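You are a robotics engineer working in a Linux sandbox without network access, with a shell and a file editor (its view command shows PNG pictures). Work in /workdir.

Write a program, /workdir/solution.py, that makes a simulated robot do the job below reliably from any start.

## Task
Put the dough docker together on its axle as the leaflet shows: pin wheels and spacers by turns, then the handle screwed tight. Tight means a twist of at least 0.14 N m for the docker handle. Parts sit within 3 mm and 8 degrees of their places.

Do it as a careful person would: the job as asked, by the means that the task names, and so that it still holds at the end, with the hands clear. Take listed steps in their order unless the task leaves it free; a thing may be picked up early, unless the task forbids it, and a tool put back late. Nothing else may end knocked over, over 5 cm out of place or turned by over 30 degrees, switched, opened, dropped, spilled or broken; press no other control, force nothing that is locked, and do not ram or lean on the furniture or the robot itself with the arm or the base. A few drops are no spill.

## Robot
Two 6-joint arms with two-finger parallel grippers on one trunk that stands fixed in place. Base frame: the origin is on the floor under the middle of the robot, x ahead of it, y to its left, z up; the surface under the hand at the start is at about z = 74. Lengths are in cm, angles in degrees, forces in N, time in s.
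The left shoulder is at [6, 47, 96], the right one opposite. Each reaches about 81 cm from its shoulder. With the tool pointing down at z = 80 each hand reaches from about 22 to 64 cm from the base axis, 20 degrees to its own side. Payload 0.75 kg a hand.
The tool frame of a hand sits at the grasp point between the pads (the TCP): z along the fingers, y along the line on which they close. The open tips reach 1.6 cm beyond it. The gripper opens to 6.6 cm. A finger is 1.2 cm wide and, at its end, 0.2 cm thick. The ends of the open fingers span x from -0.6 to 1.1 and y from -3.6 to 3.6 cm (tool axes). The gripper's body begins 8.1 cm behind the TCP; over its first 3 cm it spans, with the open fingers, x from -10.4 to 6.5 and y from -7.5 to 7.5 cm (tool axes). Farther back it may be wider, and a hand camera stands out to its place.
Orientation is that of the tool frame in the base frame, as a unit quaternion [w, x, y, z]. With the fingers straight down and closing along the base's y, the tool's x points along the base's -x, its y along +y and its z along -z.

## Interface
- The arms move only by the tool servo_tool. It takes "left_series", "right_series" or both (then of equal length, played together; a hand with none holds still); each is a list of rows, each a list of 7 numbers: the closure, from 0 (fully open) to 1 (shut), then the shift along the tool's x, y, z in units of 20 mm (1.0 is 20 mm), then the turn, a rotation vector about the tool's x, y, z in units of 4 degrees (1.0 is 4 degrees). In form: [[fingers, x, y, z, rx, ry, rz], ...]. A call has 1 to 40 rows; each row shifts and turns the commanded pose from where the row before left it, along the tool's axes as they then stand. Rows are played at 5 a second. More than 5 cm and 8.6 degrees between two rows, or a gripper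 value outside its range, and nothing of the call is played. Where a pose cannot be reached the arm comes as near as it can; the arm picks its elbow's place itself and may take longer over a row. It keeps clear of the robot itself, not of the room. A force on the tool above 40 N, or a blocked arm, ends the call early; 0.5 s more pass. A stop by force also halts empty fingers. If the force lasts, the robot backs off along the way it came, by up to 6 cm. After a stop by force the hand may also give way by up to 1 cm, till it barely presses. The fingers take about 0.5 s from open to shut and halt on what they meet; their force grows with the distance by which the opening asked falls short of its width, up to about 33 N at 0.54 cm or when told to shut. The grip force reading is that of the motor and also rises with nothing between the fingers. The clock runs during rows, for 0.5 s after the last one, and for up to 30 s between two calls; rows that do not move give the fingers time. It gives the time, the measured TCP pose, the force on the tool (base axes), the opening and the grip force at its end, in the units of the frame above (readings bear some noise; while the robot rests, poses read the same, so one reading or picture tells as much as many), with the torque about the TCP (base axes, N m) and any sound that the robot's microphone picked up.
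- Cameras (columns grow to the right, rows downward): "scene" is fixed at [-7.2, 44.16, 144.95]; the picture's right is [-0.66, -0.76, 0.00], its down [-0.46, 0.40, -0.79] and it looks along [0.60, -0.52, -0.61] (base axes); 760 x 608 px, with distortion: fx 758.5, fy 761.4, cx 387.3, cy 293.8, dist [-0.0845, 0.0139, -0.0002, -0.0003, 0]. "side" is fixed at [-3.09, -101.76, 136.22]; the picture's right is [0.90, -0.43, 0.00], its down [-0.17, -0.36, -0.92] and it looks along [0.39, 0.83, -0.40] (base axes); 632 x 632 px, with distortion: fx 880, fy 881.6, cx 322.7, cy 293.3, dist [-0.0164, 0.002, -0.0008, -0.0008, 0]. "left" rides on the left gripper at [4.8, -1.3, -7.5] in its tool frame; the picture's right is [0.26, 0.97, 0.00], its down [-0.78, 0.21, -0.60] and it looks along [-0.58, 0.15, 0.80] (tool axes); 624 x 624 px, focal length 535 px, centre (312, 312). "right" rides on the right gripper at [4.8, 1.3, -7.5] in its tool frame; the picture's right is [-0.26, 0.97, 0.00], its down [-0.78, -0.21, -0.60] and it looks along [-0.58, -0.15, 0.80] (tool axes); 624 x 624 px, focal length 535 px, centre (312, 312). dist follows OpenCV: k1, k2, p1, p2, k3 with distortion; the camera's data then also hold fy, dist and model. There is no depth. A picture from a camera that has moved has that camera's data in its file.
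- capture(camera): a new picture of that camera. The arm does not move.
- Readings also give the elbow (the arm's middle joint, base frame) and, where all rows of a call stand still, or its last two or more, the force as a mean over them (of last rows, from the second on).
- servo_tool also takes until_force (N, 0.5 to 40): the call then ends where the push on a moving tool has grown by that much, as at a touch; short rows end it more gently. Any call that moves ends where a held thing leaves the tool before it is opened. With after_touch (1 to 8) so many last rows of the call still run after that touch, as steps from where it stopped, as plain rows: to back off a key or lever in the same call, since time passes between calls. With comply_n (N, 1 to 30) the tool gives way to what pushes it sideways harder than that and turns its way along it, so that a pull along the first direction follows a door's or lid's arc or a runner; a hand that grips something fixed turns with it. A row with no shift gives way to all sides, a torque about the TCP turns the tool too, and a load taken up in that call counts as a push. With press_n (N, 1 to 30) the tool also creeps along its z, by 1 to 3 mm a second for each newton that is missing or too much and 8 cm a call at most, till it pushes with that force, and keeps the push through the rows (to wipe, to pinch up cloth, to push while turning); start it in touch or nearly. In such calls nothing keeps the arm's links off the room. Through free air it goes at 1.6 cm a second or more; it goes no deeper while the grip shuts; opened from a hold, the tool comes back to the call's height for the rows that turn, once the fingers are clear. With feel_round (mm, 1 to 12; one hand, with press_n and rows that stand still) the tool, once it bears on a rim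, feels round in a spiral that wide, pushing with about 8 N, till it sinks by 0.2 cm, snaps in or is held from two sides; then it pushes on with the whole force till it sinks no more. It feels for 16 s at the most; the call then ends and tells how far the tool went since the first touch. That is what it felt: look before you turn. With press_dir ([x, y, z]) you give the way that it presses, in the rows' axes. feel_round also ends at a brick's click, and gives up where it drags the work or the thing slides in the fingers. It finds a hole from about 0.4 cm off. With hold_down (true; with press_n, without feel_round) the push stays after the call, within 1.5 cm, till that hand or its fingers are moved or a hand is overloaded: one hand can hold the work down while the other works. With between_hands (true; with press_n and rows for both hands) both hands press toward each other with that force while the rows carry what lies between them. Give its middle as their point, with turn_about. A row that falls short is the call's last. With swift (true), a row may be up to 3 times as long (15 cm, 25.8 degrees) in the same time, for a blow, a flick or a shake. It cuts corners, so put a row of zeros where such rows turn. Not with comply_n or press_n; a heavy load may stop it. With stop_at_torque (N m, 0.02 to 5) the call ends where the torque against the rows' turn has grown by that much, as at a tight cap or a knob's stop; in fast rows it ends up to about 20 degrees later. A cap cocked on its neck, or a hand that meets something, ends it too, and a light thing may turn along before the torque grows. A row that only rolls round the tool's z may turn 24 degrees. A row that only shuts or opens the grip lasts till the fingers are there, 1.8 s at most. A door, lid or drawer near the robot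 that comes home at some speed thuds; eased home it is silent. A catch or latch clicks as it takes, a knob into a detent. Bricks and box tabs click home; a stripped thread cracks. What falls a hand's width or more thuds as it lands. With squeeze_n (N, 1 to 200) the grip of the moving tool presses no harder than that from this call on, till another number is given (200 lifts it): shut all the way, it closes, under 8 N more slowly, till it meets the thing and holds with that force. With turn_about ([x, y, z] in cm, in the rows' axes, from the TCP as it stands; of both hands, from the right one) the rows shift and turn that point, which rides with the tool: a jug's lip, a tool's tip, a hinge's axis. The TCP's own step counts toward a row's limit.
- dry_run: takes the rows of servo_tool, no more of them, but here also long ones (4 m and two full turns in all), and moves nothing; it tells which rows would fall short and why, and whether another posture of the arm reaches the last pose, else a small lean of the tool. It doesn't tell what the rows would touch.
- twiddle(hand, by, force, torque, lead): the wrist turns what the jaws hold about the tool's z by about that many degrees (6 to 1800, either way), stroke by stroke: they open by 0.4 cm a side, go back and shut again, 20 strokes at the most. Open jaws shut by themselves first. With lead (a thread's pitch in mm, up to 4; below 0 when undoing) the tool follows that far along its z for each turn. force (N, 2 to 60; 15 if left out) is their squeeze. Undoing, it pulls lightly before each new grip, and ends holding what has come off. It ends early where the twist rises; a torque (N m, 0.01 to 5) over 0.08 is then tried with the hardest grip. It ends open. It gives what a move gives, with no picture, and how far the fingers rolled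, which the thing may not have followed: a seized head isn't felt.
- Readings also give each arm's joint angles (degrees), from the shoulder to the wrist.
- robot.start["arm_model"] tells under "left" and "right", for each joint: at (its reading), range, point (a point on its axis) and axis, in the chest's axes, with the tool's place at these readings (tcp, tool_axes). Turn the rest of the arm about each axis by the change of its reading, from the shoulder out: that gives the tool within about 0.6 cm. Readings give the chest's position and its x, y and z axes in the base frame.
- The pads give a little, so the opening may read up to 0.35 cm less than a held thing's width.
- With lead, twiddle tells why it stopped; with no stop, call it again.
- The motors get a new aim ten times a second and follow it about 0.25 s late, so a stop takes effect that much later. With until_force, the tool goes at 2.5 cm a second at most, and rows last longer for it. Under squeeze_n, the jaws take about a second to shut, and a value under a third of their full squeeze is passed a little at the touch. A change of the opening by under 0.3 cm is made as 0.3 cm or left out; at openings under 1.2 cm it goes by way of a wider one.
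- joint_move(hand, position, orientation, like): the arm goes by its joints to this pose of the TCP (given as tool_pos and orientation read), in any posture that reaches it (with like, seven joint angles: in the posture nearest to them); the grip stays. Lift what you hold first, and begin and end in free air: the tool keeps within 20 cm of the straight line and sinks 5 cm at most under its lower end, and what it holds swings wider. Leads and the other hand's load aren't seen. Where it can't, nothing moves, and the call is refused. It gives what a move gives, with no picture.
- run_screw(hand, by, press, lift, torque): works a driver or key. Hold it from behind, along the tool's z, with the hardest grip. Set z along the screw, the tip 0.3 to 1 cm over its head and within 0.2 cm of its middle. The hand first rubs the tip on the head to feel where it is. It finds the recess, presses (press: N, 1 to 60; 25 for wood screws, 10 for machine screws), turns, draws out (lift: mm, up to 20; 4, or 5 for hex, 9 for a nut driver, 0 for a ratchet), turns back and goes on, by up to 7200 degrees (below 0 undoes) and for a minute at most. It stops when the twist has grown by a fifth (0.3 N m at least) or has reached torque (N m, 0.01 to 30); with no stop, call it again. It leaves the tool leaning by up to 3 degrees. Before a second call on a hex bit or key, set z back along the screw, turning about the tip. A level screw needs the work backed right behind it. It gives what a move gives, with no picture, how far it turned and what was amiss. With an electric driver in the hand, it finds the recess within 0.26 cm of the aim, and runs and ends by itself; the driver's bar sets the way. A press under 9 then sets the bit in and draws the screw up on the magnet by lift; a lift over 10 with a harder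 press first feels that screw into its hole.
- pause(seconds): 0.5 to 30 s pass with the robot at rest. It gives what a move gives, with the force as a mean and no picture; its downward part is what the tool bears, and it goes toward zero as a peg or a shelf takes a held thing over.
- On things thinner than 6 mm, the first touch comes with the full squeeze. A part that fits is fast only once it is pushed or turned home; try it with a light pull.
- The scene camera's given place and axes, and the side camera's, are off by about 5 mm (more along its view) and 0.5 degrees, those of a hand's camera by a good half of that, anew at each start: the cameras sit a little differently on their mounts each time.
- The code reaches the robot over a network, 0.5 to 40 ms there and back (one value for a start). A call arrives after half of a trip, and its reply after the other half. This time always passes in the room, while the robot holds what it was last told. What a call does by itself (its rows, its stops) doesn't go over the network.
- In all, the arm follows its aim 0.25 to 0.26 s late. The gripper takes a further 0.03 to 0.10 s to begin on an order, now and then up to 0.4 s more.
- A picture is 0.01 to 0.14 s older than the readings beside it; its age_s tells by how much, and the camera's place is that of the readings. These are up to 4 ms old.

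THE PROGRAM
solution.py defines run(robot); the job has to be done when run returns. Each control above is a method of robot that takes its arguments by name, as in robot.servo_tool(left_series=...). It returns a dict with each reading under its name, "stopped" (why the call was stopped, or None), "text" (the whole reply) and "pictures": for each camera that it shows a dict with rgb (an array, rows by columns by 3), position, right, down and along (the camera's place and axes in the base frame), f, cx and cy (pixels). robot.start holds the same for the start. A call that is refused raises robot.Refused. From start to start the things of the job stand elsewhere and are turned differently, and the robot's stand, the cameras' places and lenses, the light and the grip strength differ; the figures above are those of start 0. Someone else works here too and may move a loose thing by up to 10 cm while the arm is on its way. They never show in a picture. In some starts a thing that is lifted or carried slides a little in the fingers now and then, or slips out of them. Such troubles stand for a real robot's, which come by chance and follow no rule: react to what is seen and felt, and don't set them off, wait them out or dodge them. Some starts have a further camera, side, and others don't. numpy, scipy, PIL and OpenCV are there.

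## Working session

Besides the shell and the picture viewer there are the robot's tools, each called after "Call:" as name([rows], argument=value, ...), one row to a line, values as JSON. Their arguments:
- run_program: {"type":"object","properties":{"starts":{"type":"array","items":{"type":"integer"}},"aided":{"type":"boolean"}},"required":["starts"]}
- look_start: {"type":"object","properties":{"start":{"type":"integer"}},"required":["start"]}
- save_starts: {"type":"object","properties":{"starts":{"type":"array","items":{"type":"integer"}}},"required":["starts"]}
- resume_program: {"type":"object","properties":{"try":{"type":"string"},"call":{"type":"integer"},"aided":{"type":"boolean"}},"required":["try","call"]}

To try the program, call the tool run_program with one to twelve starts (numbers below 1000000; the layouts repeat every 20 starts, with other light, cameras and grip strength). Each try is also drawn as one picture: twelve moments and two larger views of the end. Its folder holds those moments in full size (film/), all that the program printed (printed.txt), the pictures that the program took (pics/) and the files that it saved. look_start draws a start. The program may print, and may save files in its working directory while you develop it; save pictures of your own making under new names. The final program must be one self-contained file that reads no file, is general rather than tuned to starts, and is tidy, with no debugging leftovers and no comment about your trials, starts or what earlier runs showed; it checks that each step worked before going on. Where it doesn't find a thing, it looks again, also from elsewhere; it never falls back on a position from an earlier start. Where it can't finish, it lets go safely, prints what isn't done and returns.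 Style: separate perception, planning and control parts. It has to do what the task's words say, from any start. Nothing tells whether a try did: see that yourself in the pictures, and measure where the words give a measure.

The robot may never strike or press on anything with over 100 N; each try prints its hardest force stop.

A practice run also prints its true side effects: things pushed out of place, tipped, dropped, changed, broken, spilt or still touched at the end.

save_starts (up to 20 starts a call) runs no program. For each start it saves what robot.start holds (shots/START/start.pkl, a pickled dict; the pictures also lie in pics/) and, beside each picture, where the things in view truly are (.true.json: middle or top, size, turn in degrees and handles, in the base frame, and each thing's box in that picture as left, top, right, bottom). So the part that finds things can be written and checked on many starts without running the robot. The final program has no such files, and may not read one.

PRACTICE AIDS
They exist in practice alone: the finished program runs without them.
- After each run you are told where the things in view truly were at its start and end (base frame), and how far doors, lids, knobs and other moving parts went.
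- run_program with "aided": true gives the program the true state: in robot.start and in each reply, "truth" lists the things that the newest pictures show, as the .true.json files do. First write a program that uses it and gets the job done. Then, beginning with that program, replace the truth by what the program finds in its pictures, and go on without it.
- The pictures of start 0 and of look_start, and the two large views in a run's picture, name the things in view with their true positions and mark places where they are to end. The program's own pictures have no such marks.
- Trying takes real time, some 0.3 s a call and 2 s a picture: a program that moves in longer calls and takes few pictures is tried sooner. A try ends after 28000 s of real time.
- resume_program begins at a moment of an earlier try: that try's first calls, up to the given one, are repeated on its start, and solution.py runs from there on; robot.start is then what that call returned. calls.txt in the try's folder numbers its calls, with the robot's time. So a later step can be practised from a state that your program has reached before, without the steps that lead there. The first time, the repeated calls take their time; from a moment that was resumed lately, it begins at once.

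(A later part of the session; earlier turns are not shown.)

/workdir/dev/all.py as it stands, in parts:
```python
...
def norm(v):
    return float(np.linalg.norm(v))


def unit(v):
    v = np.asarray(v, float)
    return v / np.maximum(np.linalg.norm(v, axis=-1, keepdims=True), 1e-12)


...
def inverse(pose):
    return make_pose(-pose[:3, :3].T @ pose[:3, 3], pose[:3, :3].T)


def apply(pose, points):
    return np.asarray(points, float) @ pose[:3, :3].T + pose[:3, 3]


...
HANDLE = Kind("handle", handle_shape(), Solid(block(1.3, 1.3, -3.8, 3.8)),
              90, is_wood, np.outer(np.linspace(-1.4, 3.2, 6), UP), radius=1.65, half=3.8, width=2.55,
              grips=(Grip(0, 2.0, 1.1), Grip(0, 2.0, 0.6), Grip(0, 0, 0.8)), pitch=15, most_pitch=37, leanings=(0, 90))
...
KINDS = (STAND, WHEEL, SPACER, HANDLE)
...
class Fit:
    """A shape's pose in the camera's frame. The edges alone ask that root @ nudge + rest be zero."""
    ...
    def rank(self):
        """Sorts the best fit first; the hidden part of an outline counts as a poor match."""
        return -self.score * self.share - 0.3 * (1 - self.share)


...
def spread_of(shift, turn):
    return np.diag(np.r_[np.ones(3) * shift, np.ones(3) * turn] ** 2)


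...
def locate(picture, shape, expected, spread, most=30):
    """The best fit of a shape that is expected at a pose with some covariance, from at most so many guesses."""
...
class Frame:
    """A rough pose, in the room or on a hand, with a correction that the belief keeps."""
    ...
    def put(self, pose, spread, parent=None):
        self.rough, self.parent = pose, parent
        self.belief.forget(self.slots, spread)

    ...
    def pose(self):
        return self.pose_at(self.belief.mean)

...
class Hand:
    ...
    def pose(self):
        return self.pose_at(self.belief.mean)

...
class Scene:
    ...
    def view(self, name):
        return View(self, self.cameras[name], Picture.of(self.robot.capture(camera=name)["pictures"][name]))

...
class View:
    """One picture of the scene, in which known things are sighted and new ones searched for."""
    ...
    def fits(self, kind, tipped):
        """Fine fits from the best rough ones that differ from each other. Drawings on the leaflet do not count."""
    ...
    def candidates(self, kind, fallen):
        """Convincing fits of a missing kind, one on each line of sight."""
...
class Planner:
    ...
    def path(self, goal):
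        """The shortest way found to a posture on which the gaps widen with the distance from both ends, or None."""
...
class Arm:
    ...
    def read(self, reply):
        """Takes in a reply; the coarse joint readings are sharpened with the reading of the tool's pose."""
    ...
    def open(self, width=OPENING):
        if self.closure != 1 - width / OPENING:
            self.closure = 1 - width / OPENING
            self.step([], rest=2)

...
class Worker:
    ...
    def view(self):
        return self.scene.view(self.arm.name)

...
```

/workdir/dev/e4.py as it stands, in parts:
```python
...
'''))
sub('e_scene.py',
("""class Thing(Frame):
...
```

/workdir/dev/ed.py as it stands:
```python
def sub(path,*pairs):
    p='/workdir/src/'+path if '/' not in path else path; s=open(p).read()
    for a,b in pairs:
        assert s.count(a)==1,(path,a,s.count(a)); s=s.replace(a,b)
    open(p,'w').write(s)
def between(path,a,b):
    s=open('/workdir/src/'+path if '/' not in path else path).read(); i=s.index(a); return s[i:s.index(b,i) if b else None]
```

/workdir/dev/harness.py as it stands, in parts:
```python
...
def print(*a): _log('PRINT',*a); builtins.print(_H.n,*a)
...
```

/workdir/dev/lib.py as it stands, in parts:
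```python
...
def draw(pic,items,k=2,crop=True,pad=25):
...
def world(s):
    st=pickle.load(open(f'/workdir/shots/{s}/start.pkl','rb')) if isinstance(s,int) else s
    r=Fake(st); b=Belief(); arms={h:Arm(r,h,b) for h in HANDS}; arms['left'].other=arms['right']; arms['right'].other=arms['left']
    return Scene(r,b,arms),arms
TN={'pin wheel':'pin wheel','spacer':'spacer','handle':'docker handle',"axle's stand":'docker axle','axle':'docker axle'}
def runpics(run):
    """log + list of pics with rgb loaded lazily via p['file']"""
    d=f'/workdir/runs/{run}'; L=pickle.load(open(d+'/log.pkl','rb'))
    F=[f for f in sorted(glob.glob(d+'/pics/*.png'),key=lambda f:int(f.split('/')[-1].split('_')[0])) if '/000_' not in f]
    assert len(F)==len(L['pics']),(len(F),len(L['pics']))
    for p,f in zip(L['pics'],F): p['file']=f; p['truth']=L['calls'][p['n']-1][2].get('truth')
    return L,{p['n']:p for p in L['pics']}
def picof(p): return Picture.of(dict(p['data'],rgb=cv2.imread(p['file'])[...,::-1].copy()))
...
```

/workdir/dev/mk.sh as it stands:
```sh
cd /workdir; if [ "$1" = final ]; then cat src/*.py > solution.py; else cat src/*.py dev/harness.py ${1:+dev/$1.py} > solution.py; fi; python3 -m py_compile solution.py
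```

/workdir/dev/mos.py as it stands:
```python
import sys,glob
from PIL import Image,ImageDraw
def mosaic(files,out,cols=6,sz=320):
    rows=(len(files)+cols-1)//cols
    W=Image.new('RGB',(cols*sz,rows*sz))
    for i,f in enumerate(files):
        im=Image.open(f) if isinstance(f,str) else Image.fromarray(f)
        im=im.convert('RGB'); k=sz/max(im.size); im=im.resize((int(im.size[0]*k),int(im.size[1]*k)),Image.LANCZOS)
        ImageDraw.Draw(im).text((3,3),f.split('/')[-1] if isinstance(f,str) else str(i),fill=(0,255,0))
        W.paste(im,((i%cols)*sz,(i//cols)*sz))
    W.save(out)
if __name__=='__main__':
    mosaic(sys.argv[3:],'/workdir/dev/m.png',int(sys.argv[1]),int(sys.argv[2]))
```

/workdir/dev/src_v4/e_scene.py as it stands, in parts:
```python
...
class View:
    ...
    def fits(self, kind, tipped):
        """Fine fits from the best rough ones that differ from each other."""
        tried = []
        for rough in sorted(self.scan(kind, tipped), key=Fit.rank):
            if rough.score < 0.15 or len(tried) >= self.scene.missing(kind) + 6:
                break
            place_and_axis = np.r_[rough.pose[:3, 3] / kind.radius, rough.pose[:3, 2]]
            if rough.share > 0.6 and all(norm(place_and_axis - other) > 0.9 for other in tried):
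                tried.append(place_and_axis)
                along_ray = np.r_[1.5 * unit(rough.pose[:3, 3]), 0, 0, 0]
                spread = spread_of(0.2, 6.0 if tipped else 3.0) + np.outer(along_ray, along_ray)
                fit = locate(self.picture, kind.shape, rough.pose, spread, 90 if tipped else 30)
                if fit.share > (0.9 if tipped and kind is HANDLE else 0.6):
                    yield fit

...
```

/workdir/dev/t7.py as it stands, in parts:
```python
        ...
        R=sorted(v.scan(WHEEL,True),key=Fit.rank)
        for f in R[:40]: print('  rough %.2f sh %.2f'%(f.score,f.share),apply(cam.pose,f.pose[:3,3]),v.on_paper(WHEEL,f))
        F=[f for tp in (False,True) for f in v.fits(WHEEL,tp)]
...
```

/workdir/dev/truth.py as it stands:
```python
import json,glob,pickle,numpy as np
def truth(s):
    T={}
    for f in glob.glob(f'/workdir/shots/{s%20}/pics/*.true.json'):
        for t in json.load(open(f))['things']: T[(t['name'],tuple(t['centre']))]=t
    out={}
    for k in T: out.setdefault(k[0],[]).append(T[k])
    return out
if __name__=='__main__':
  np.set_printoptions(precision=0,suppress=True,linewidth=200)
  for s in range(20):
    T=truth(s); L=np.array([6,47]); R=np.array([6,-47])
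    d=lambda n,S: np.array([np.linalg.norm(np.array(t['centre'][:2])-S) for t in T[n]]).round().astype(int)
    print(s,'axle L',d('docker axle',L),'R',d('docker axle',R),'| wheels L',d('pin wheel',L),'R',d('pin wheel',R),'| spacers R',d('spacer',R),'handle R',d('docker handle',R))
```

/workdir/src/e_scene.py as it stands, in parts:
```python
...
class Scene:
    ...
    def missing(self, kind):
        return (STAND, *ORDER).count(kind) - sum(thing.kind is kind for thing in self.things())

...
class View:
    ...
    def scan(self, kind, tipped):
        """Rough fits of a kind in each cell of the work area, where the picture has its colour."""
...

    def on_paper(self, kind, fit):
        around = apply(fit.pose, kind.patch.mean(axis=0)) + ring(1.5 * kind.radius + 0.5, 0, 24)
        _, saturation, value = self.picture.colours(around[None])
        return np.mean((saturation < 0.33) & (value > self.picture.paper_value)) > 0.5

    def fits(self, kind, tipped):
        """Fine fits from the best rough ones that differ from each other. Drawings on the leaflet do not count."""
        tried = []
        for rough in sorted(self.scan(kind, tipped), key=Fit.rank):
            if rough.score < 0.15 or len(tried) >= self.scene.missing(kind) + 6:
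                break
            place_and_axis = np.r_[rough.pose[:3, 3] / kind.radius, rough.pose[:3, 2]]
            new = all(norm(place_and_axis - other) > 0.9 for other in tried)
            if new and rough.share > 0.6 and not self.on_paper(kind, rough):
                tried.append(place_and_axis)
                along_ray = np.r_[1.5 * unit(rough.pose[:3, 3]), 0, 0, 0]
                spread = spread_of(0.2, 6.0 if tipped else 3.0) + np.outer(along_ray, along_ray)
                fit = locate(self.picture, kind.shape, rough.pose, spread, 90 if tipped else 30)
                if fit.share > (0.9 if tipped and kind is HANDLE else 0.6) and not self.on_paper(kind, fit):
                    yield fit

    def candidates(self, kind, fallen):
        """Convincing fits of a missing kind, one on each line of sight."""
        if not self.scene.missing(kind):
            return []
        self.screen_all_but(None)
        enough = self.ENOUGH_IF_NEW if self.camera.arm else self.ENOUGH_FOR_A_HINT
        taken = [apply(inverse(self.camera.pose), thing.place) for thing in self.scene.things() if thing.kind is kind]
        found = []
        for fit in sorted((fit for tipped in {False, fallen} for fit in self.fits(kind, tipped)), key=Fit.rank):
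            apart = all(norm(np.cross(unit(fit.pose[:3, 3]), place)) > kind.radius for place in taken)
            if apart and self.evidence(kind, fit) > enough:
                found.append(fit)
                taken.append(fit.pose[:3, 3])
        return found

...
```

View /workdir/dev/m.png

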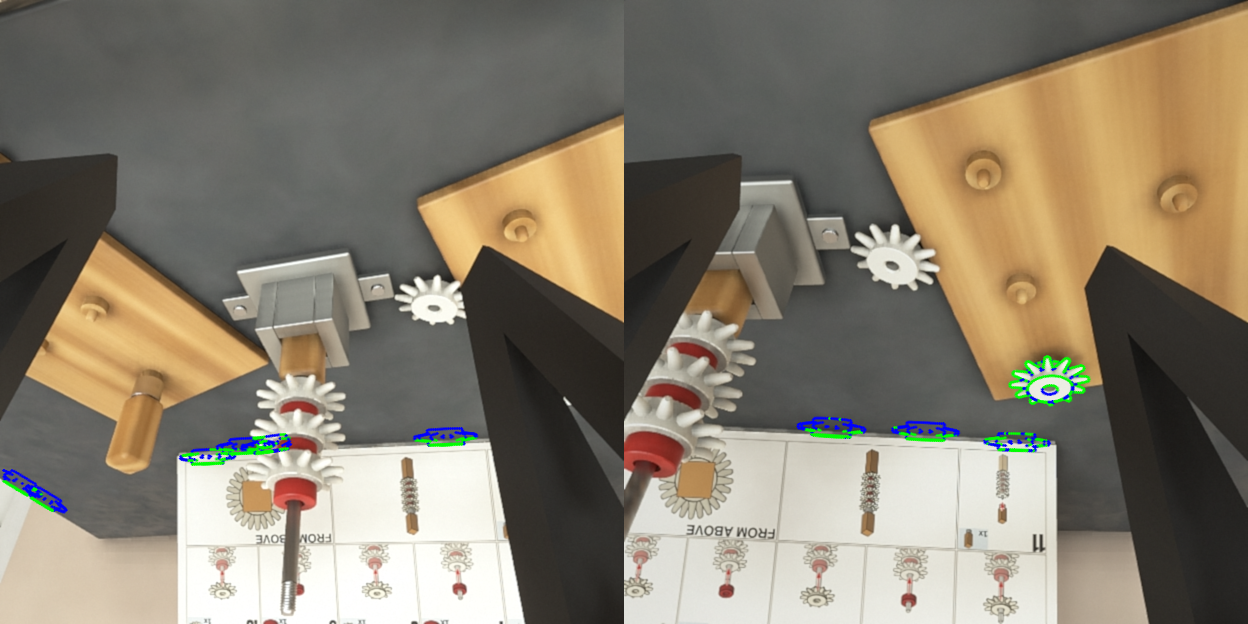

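```bash
cd /workdir/dev && export OMP_NUM_THREADS=1 OPENBLAS_NUM_THREADS=1 && cp src_v4/e_scene.py ../src/ && python3 - <<'E'
from ed import *
sub('e_scene.py',
('''    def on_paper(self, kind, fit):
''','''    def paper_around(self, kind, fit):
        """The share of a fit's surroundings in the picture that is as white as the leaflet."""
'''),
('''(value > self.picture.paper_value)) > 0.5''','''(value > self.picture.paper_value))'''),
('''        for rough in sorted(self.scan(kind, tipped), key=Fit.rank):
            if rough.score < 0.15 or len(tried) >= self.scene.missing(kind) + 6:
                break
''','''        roughs = (rough for rough in self.scan(kind, tipped) if rough.score > 0.15 and rough.share > 0.6)
        for rough in sorted(roughs, key=lambda rough: rough.rank() + 0.5 * self.paper_around(kind, rough)):
            if len(tried) >= self.scene.missing(kind) + 8:
                break
'''),
('''if rough.share > 0.6 and all(norm(place''','''if all(norm(place'''),
('''and not self.on_paper(kind, fit):''','''and self.paper_around(kind, fit) <= 0.5:'''))
E
sed -i 's/v.on_paper/v.paper_around/; s/R\[:40\]/[f for f in R if norm(apply(cam.pose,f.pose[:3,3])-[47.9,-2,75.5])<3][:3]/' t7.py; python3 t7.py 022_start237 283,292 v; grep -l on_paper *.py; head -50 t2.py t3.py t4.py
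```

```text
283 [(0.74, np.float64(0.83), array([47.83, -2.02, 74.85]), 12)] 5.3s
  rough 0.26 sh 0.93 [47.1 -1.7 75.9] 0.08
  rough 0.26 sh 0.89 [45.9 -1.9 75.9] 0.08
  rough 0.26 sh 0.88 [45.9 -1.5 75.9] 0.04
  fine 0.74 sh 0.83 ev 0.89 [47.83 -2.02 74.85]
  fine 0.27 sh 0.98 ev 0.42 [66.33 -2.27 75.81]
  fine 0.18 sh 0.86 ev 0.33 [ 62.59 -19.13  77.08]
  fine 0.23 sh 1.00 ev 0.38 [ 65.12 -23.21  75.83]
  fine 0.08 sh 1.00 ev 0.23 [ 75.09 -55.93  75.88]
  fine 0.24 sh 1.00 ev 0.39 [ 65.05 -26.55  75.4 ]
  fine 0.23 sh 1.00 ev 0.38 [66.33 -8.04 75.69]
  fine 0.19 sh 0.99 ev 0.32 [ 59.7  -19.08  75.88]
  fine 0.40 sh 0.76 ev 0.55 [ 65.96 -51.47  76.02]
  fine 0.73 sh 0.83 ev 0.88 [47.65 -2.01 75.01]
  fine 0.49 sh 1.00 ev 0.64 [ 65.95 -27.5   75.41]
  fine 0.33 sh 1.00 ev 0.48 [ 70.   -51.58  75.96]
  fine 0.19 sh 0.80 ev 0.34 [ 43.1  -12.99  75.22]
  fine 0.33 sh 0.73 ev 0.38 [ 64.41 -16.26  75.73]
  fine 0.22 sh 1.00 ev 0.37 [43.79 -3.59 76.69]
  fine 0.30 sh 0.99 ev 0.45 [ 41.82 -10.56  75.52]
  fine 0.42 sh 1.00 ev 0.57 [ 63.11 -22.17  76.11]
292 [(0.79, np.float64(1.0), array([47.96, -1.95, 74.94]), 12), (0.73, np.float64(1.0), array([58.99,  7.92, 76.38]), 1)] 5.4s
  rough 0.28 sh 1.00 [47.3 -1.5 75.9] 0.08
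  rough 0.27 sh 1.00 [46.9 -1.7 75.9] 0.08
  rough 0.24 sh 1.00 [46.7 -1.7 75.9] 0.08
  fine 0.73 sh 1.00 ev 0.88 [58.94  7.91 76.42]
  fine 0.79 sh 1.00 ev 0.94 [47.96 -1.95 74.94]
  fine 0.20 sh 0.74 ev 0.30 [ 62.35 -20.07  75.94]
  fine 0.18 sh 0.98 ev 0.33 [ 64.51 -19.94  76.26]
  fine 0.19 sh 1.00 ev 0.34 [68.2   5.54 75.83]
  fine 0.22 sh 1.00 ev 0.35 [67.47 -8.4  75.28]
  fine 0.21 sh 1.00 ev 0.36 [67.93 -1.93 75.39]
  fine 0.22 sh 1.00 ev 0.37 [69.1   3.12 75.04]
  fine 0.71 sh 1.00 ev 0.86 [58.83  7.9  76.49]
  fine 0.78 sh 1.00 ev 0.93 [47.95 -1.95 74.96]
  fine 0.73 sh 1.00 ev 0.88 [58.99  7.92 76.38]
  fine 0.15 sh 1.00 ev 0.30 [44.05 -5.32 76.33]
  fine 0.43 sh 1.00 ev 0.58 [65.8  -9.84 75.94]
  fine 0.44 sh 1.00 ev 0.59 [ 64.5  -17.45  77.01]
  fine 0.12 sh 0.61 ev 0.27 [ 63.41 -22.47  75.21]
s3.py
==> t2.py <==
from lib import *
ims=[]
for s in range(200,212):
    L,P=runpics(f'020_start{s}'); out=[]
    sc,arms=world(L['start'])
    for h in HANDS:
        c=sc.cameras[h]; fit=locate(c.lens,finger_edges(arms[h].width),*sc.belief.expect(arms[h].hand,c)); out.append('%.2f %s'%(fit.score,sc.belief.mean[c.slots]))
        if s==203: ims.append(draw(c.lens,[(finger_edges(arms[h].width),inverse(c.local))],crop=False))
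    ys=[]
    for l in open(f'/workdir/runs/020_start{s}/log.txt'):
        if 'see right spacer held' in l:
            p=P[int(l.split()[0])]; ys.append((p['mount']@p['fits'][0][1])[:3,3])
            if s==203 and len(ims)<3: ims.append(draw(picof(p),[(finger_edges(p['width']),inverse(p['mount'])),(SPACER.shape,p['fits'][0][1])],crop=False))
    print(s,*out,np.mean(ys,0),p['width'])
mosaic(ims,'m.png',3,600)

==> t3.py <==
from lib import *
R=[];J=[]
files=sorted(glob.glob('/workdir/shots/*/start.pkl'))+sorted(glob.glob('/workdir/runs/01[2346789]*/log.pkl'))+sorted(glob.glob('/workdir/runs/02*/log.pkl'))
for f in files:
    L=pickle.load(open(f,'rb')); st=L.get('start',L); sc,arms=world(st)
    for h in HANDS:
        c=sc.cameras[h]; s=Outline(c.lens,finger_edges(arms[h].width),inverse(c.local)).agreement(inverse(c.local)).mean()
        R.append([c.calibrated,s,*sc.belief.mean[c.slots][:3]])
        P=[p for p in L.get('pics',[]) if p['cam']==h and 'mount' in p]
        if len(P)>8:
            p=P[-1]; r=[x[2] for x in L['calls'][:p['n']] if x[0]!='capture'][-1]; a=arms[h]; a.read(r)
            q=a.chain.solve(p['pose']@inverse(p['mount']),a.joints)
            if q is not None: J.append(q-a.joints)
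for R in(np.array(R),np.array(J)): print(len(R),R.min(0),R.mean(0),R.std(0),R.max(0),sep='\n')
print(np.sort((np.array(J)**2/np.array(Hand.FIXED[:6])**2).sum(1))[-8:])

==> t4.py <==
from lib import *
files=sorted(glob.glob('/workdir/shots/*/start.pkl'))+sorted(glob.glob('/workdir/runs/01[2-9]*/log.pkl'))+sorted(glob.glob('/workdir/runs/02*/log.pkl'))
for f in files:
    st=pickle.load(open(f,'rb')); st=st.get('start',st)
    if not {'left','right','scene'}<=set(st['pictures']): print(f,list(st['pictures']),st.get('time'))
for f in('020_start203','017_start154'):
    st=pickle.load(open(f'/workdir/runs/{f}/log.pkl','rb'))['start']; h='right'
    b=Belief(); arm=Arm(Fake(st),h,b); data=st['pictures'][h]
    pose=make_pose(data["position"], nearest_rotation(np.c_[data["right"], data["down"], data["along"]]))
    c=Frame(b,inverse(arm.tool)@pose,[.3]*3+[.4]*3,arm.hand); pic=Picture.of(data)
    e,sp=b.expect(arm.hand,c); sh=finger_edges(arm.width)
    for k in(1,2,4):
        o=Outline(pic.coarse(e[2,3]),sh,e,160); poses,shifts=guesses(o,e,k*sp,100)
        fits=sorted([slide(o.picture,sh,p,shifts) for p in poses],key=lambda f:-f.score)
        fit=locate(pic,sh,e,k*sp,100)
        print(f,k,len(poses),len(shifts),shifts.max(),[round(x.score,2) for x in fits[:5]],'%.2f'%fit.score,difference(inverse(fit.pose),inverse(e)))
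```

```bash
cd /workdir/dev && export OMP_NUM_THREADS=1 OPENBLAS_NUM_THREADS=1 && cat > t8.py <<'E'
from lib import *
import re,random,os
def oldfits(self, kind, tipped):
    tried = []
    for rough in sorted(self.scan(kind, tipped), key=Fit.rank):
        if rough.score < 0.15 or len(tried) >= self.scene.missing(kind) + 6: break
        place_and_axis = np.r_[rough.pose[:3, 3] / kind.radius, rough.pose[:3, 2]]
        if rough.share > 0.6 and all(norm(place_and_axis - other) > 0.9 for other in tried):
            tried.append(place_and_axis)
            along_ray = np.r_[1.5 * unit(rough.pose[:3, 3]), 0, 0, 0]
            spread = spread_of(0.2, 6.0 if tipped else 3.0) + np.outer(along_ray, along_ray)
            fit = locate(self.picture, kind.shape, rough.pose, spread, 90 if tipped else 30)
            if fit.share > (0.9 if tipped and kind is HANDLE else 0.6): yield fit
newfits=View.fits
_scan=View.scan
View.scan=functools.lru_cache(16)(lambda s,k,t:list(_scan(s,k,t)))
def both(v,k,fallen):
    out=[]
    for f in (oldfits,newfits):
        View.fits=f; out.append([apply(v.camera.pose,c.pose[:3,3]) for c in v.candidates(k,fallen)])
    return out
C=collections.Counter()
if sys.argv[1]=='fixed':
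    for s in range(20):
        sc,arms=world(s); T=truth(s)
        for name,cam in sc.cameras.items():
            if cam.arm: continue
            v=sc.view(name)
            for k in KINDS:
                for tag,c in zip(('old','new'),both(v,k,False)):
                    for p in c: C[name,k.name,tag,min(norm((p-t['centre'])[:2]) for t in T[TN[k.name]])<5]+=1
else:
    jobs=[]
    for d in sorted(glob.glob('/workdir/runs/01[689]_*')+glob.glob('/workdir/runs/021_*')):
        log=open(d+'/log.txt').read()
        for n,cam,k,fl in re.findall(r"^(\d+) +cand (left|right) (pin wheel|spacer|handle) (True|False)",log,re.M): jobs.append((os.path.basename(d),int(n),k,fl=='True'))
    random.seed(1); random.shuffle(jobs); jobs=[j for j in jobs if j[3]][:70]+[j for j in jobs if not j[3]][:40]
    for run,n,kn,fallen in sorted(jobs):
        L,P=runpics(run); p=P[n]; k=[k for k in KINDS if k.name==kn][0]
        sc,arms=world(L['start']); cam=sc.cameras[p['cam']]; cam.arm.width=p['width']
        cam.put(p['mount'],np.zeros(6),Frame(sc.belief,p['pose']@inverse(p['mount']),np.zeros(6)))
        v=View(sc,cam,picof(p)); T=[t for t in p['truth'] if t['name']==TN[kn]]
        sc.missing=lambda kind:max(len(T),1)
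        r=[[min([norm((q-t['centre'])[:2]) for t in T]+[99])<4 for q in c] for c in both(v,k,fallen)]
        for tag,x in zip(('old','new'),r):
            for ok in x: C[kn,fallen,tag,ok]+=1
        if sorted(r[0])!=sorted(r[1]): print(run,n,kn,fallen,r,flush=True)
for k in sorted(C): print(k,C[k])
E
(timeout 570 python3 t8.py fixed > o1.txt 2>&1 &) ; timeout 570 python3 t8.py hand > o2.txt 2>&1; cat o1.txt o2.txt
```

```text
019_start181 404 handle True [[True], [True, False]]
019_start192 400 spacer True [[True, True], [True, True, True]]
019_start196 149 handle True [[True], []]
('handle', False, 'new', False) 1
('handle', False, 'new', True) 5
('handle', False, 'old', False) 1
('handle', False, 'old', True) 5
('handle', True, 'new', False) 10
('handle', True, 'new', True) 35
('handle', True, 'old', False) 9
('handle', True, 'old', True) 36
('pin wheel', False, 'new', True) 52
('pin wheel', False, 'old', True) 52
('pin wheel', True, 'new', True) 24
('pin wheel', True, 'old', True) 24
('spacer', False, 'new', True) 38
('spacer', False, 'old', True) 38
('spacer', True, 'new', True) 56
('spacer', True, 'old', True) 55
```

```bash
cd /workdir/dev && export OMP_NUM_THREADS=1 OPENBLAS_NUM_THREADS=1 && cat o1.txt; cat > t9.py <<'E'
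from lib import *
L,P=runpics('019_start196'); p=P[149]; k=HANDLE
sc,arms=world(L['start']); cam=sc.cameras[p['cam']]; cam.arm.width=p['width']
cam.put(p['mount'],np.zeros(6),Frame(sc.belief,p['pose']@inverse(p['mount']),np.zeros(6)))
v=View(sc,cam,picof(p)); T=[t for t in p['truth'] if t['name']==TN[k.name]]; print(T)
R=sorted(v.scan(k,True),key=Fit.rank)
for f in R[:25]: print('  rough %.2f sh %.2f'%(f.score,f.share),apply(cam.pose,f.pose[:3,3]),v.paper_around(k,f))
F=list(v.fits(k,True))
cv2.imwrite('m.png',draw(v.picture,[(k.shape,f.pose) for f in F],k=1,crop=False)[...,::-1])
E
python3 t9.py
```

```text
[{'name': 'docker handle', 'centre': [36.2, -7.7, 75.6], 'size': [2.6, 2.6, 7.6], 'yaw': 119.0, 'tilt': 90, 'foot_top_z': [74.0, 77.3]}]
  rough 0.46 sh 1.00 [36.1 -7.7 75.7] 0.36
  rough 0.43 sh 1.00 [36.1 -7.9 75.7] 0.24
  rough 0.41 sh 1.00 [44.1  8.3 75.7] 0.28
  rough 0.40 sh 1.00 [43.1  5.7 75.7] 0.0
  rough 0.38 sh 1.00 [ 30.5 -20.7  75.7] 0.0
  rough 0.37 sh 1.00 [48.3 18.5 75.7] 0.16
  rough 0.36 sh 1.00 [ 30.5 -20.9  75.7] 0.0
  rough 0.36 sh 1.00 [43.7 -9.5 75.7] 0.0
  rough 0.35 sh 1.00 [28.7 13.3 75.7] 0.0
  rough 0.35 sh 1.00 [43.5 -9.5 75.7] 0.0
  rough 0.34 sh 1.00 [49.7 15.3 75.7] 0.0
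  rough 0.34 sh 1.00 [45.1 11.1 75.7] 0.28
  rough 0.34 sh 1.00 [46.5 15.1 75.7] 0.0
  rough 0.41 sh 0.38 [ 30.1 -26.1  75.7] 0.0
  rough 0.34 sh 1.00 [43.1  5.9 75.7] 0.24
  rough 0.34 sh 1.00 [45.1 11.1 75.7] 0.28
  rough 0.34 sh 1.00 [ 28.3 -22.3  75.7] 0.0
  rough 0.33 sh 1.00 [49.9 17.9 75.7] 0.16
  rough 0.33 sh 1.00 [49.9 17.9 75.7] 0.16
  rough 0.33 sh 1.00 [49.5 15.1 75.7] 0.04
  rough 0.33 sh 1.00 [46.7 15.1 75.7] 0.0
  rough 0.38 sh 0.35 [ 29.7 -25.7  75.7] 0.0
  rough 0.33 sh 1.00 [50.1 16.9 75.7] 0.04
  rough 0.33 sh 1.00 [37.1 21.3 75.7] 0.52
  rough 0.33 sh 1.00 [45.1 11.1 75.7] 0.0
```

View /workdir/dev/m.png

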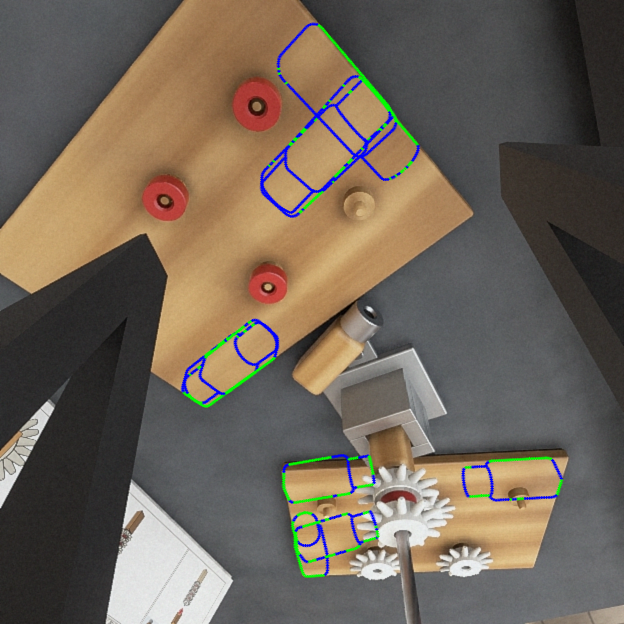

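```bash
cd /workdir/dev && export OMP_NUM_THREADS=1 OPENBLAS_NUM_THREADS=1 && python3 - <<'E'
from ed import *
old=between('e_scene.py','    def fits(self','    def candidates')
sub('e_scene.py',(old,'''    def shortlist(self, kind, tipped):
        """The best rough fits that differ from each other, and some more of those with little paper round them."""
        roughs = [rough for rough in self.scan(kind, tipped) if rough.score > 0.15 and rough.share > 0.6]
        taken = []
        for penalty, spare in ((0.0, 6), (0.5, 10)):
            for rough in sorted(roughs, key=lambda fit: fit.rank() + penalty * self.paper_around(kind, fit)):
                if len(taken) >= self.scene.missing(kind) + spare:
                    break
                place_and_axis = np.r_[rough.pose[:3, 3] / kind.radius, rough.pose[:3, 2]]
                if all(norm(place_and_axis - other) > 0.9 for other in taken):
                    taken.append(place_and_axis)
                    yield rough

    def fits(self, kind, tipped):
        """Fine fits from the rough ones."""
        for rough in self.shortlist(kind, tipped):
            along_ray = np.r_[1.5 * unit(rough.pose[:3, 3]), 0, 0, 0]
            spread = spread_of(0.2, 6.0 if tipped else 3.0) + np.outer(along_ray, along_ray)
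            fit = locate(self.picture, kind.shape, rough.pose, spread, 90 if tipped else 30)
            if fit.share > (0.9 if tipped and kind is HANDLE else 0.6):
                yield fit

'''))
E
pkill -f t8.py; python3 t7.py 022_start237 283,292; sed -i 's/for s in range(20)/for s in range(0,20,2)/' t8.py; (timeout 540 python3 t8.py fixed > o1.txt 2>&1 &) ; timeout 540 python3 t8.py hand > o2.txt 2>&1; sleep 5; cat o1.txt o2.txt
```

```text
283 [(0.74, np.float64(0.83), array([47.83, -2.02, 74.85]), 12)] 5.9s
292 [(0.79, np.float64(1.0), array([47.96, -1.95, 74.94]), 12), (0.73, np.float64(1.0), array([58.99,  7.92, 76.38]), 1)] 6.2s
('scene', "axle's stand", 'new', True) 10
('scene', "axle's stand", 'old', True) 10
('scene', 'handle', 'new', False) 7
('scene', 'handle', 'new', True) 8
('scene', 'handle', 'old', False) 7
('scene', 'handle', 'old', True) 8
('scene', 'pin wheel', 'new', True) 49
('scene', 'pin wheel', 'old', True) 49
('scene', 'spacer', 'new', True) 37
('scene', 'spacer', 'old', True) 37
('side', "axle's stand", 'new', True) 10
('side', "axle's stand", 'old', True) 10
('side', 'handle', 'new', False) 1
('side', 'handle', 'new', True) 10
('side', 'handle', 'old', False) 1
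('side', 'handle', 'old', True) 10
('side', 'pin wheel', 'new', True) 45
('side', 'pin wheel', 'old', True) 45
('side', 'spacer', 'new', True) 40
('side', 'spacer', 'old', True) 40
019_start192 400 spacer True [[True, True], [True, True, True]]
('handle', False, 'new', False) 1
('handle', False, 'new', True) 5
('handle', False, 'old', False) 1
('handle', False, 'old', True) 5
('handle', True, 'new', False) 9
('handle', True, 'new', True) 36
('handle', True, 'old', False) 9
('handle', True, 'old', True) 36
('pin wheel', False, 'new', True) 52
('pin wheel', False, 'old', True) 52
('pin wheel', True, 'new', True) 24
('pin wheel', True, 'old', True) 24
('spacer', False, 'new', True) 38
('spacer', False, 'old', True) 38
('spacer', True, 'new', True) 56
('spacer', True, 'old', True) 55
```

```bash
cd /workdir && diff dev/src_v4/e_scene.py src/e_scene.py; sh dev/mk.sh final && wc -l solution.py && awk 'length>120' solution.py | wc -l && grep -nE "open\(|pickle|truth|imread|imwrite|np\.load|print\(" solution.py; python3 -m pyflakes solution.py 2>&1 | head; tail -16 solution.py; md5sum solution.py
```

```text
263c263,264
<     def on_paper(self, kind, fit):
---
>     def paper_around(self, kind, fit):
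>         """The share of a fit's surroundings in the picture that is as white as the leaflet."""
266c267,280
<         return np.mean((saturation < 0.33) & (value > self.picture.paper_value)) > 0.5
---
>         return np.mean((saturation < 0.33) & (value > self.picture.paper_value))
> 
>     def shortlist(self, kind, tipped):
>         """The best rough fits that differ from each other, and some more of those with little paper round them."""
>         roughs = [rough for rough in self.scan(kind, tipped) if rough.score > 0.15 and rough.share > 0.6]
>         taken = []
>         for penalty, spare in ((0.0, 6), (0.5, 10)):
>             for rough in sorted(roughs, key=lambda fit: fit.rank() + penalty * self.paper_around(kind, fit)):
>                 if len(taken) >= self.scene.missing(kind) + spare:
>                     break
>                 place_and_axis = np.r_[rough.pose[:3, 3] / kind.radius, rough.pose[:3, 2]]
>                 if all(norm(place_and_axis - other) > 0.9 for other in taken):
>                     taken.append(place_and_axis)
>                     yield rough
269,281c283,289
<         """Fine fits from the best rough ones that differ from each other."""
<         tried = []
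<         for rough in sorted(self.scan(kind, tipped), key=Fit.rank):
<             if rough.score < 0.15 or len(tried) >= self.scene.missing(kind) + 6:
<                 break
<             place_and_axis = np.r_[rough.pose[:3, 3] / kind.radius, rough.pose[:3, 2]]
<             if rough.share > 0.6 and all(norm(place_and_axis - other) > 0.9 for other in tried):
<                 tried.append(place_and_axis)
<                 along_ray = np.r_[1.5 * unit(rough.pose[:3, 3]), 0, 0, 0]
<                 spread = spread_of(0.2, 6.0 if tipped else 3.0) + np.outer(along_ray, along_ray)
<                 fit = locate(self.picture, kind.shape, rough.pose, spread, 90 if tipped else 30)
<                 if fit.share > (0.9 if tipped and kind is HANDLE else 0.6):
<                     yield fit
---
>         """Fine fits from the rough ones."""
>         for rough in self.shortlist(kind, tipped):
>             along_ray = np.r_[1.5 * unit(rough.pose[:3, 3]), 0, 0, 0]
>             spread = spread_of(0.2, 6.0 if tipped else 3.0) + np.outer(along_ray, along_ray)
>             fit = locate(self.picture, kind.shape, rough.pose, spread, 90 if tipped else 30)
>             if fit.share > (0.9 if tipped and kind is HANDLE else 0.6):
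>                 yield fit
293c301
<             if apart and self.evidence(kind, fit) > enough and not self.on_paper(kind, fit):
---
>             if apart and self.evidence(kind, fit) > enough and self.paper_around(kind, fit) <= 0.5:
1975 solution.py
0
1542:    def open(self, width=OPENING):
1597:        self.arm.open(width)
1603:            self.arm.open()
1616:        self.arm.open(kind.opening)
1760:            self.arm.open(2 * HANDLE.radius + 2.2)
1954:                print(f"Trying again, as {trouble}.")
1974:            print(f"{failure}, as {trouble}.")
1975:    print(job.outcome())
python3.13: No module named pyflakes
    def outcome(self):
        if self.tight:
            return "The dough docker is put together and its handle is tight."
        steps = [f"putting on a {kind.name}" for kind in ORDER[self.step:]] + ["screwing the handle tight"]
        return f"Not done: {', '.join(steps)}."


def run(robot):
    """Does the job and takes the hands away; prints what, if anything, is not done."""
    job = Job(robot)
    for stage, failure in ((job.carry_out, "Giving up"), (job.withdraw, "The hand stays where it is")):
        try:
            stage()
        except Trouble as trouble:
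            print(f"{failure}, as {trouble}.")
    print(job.outcome())
584a560dcc077c4fb738ee26c8b55369  solution.py
```

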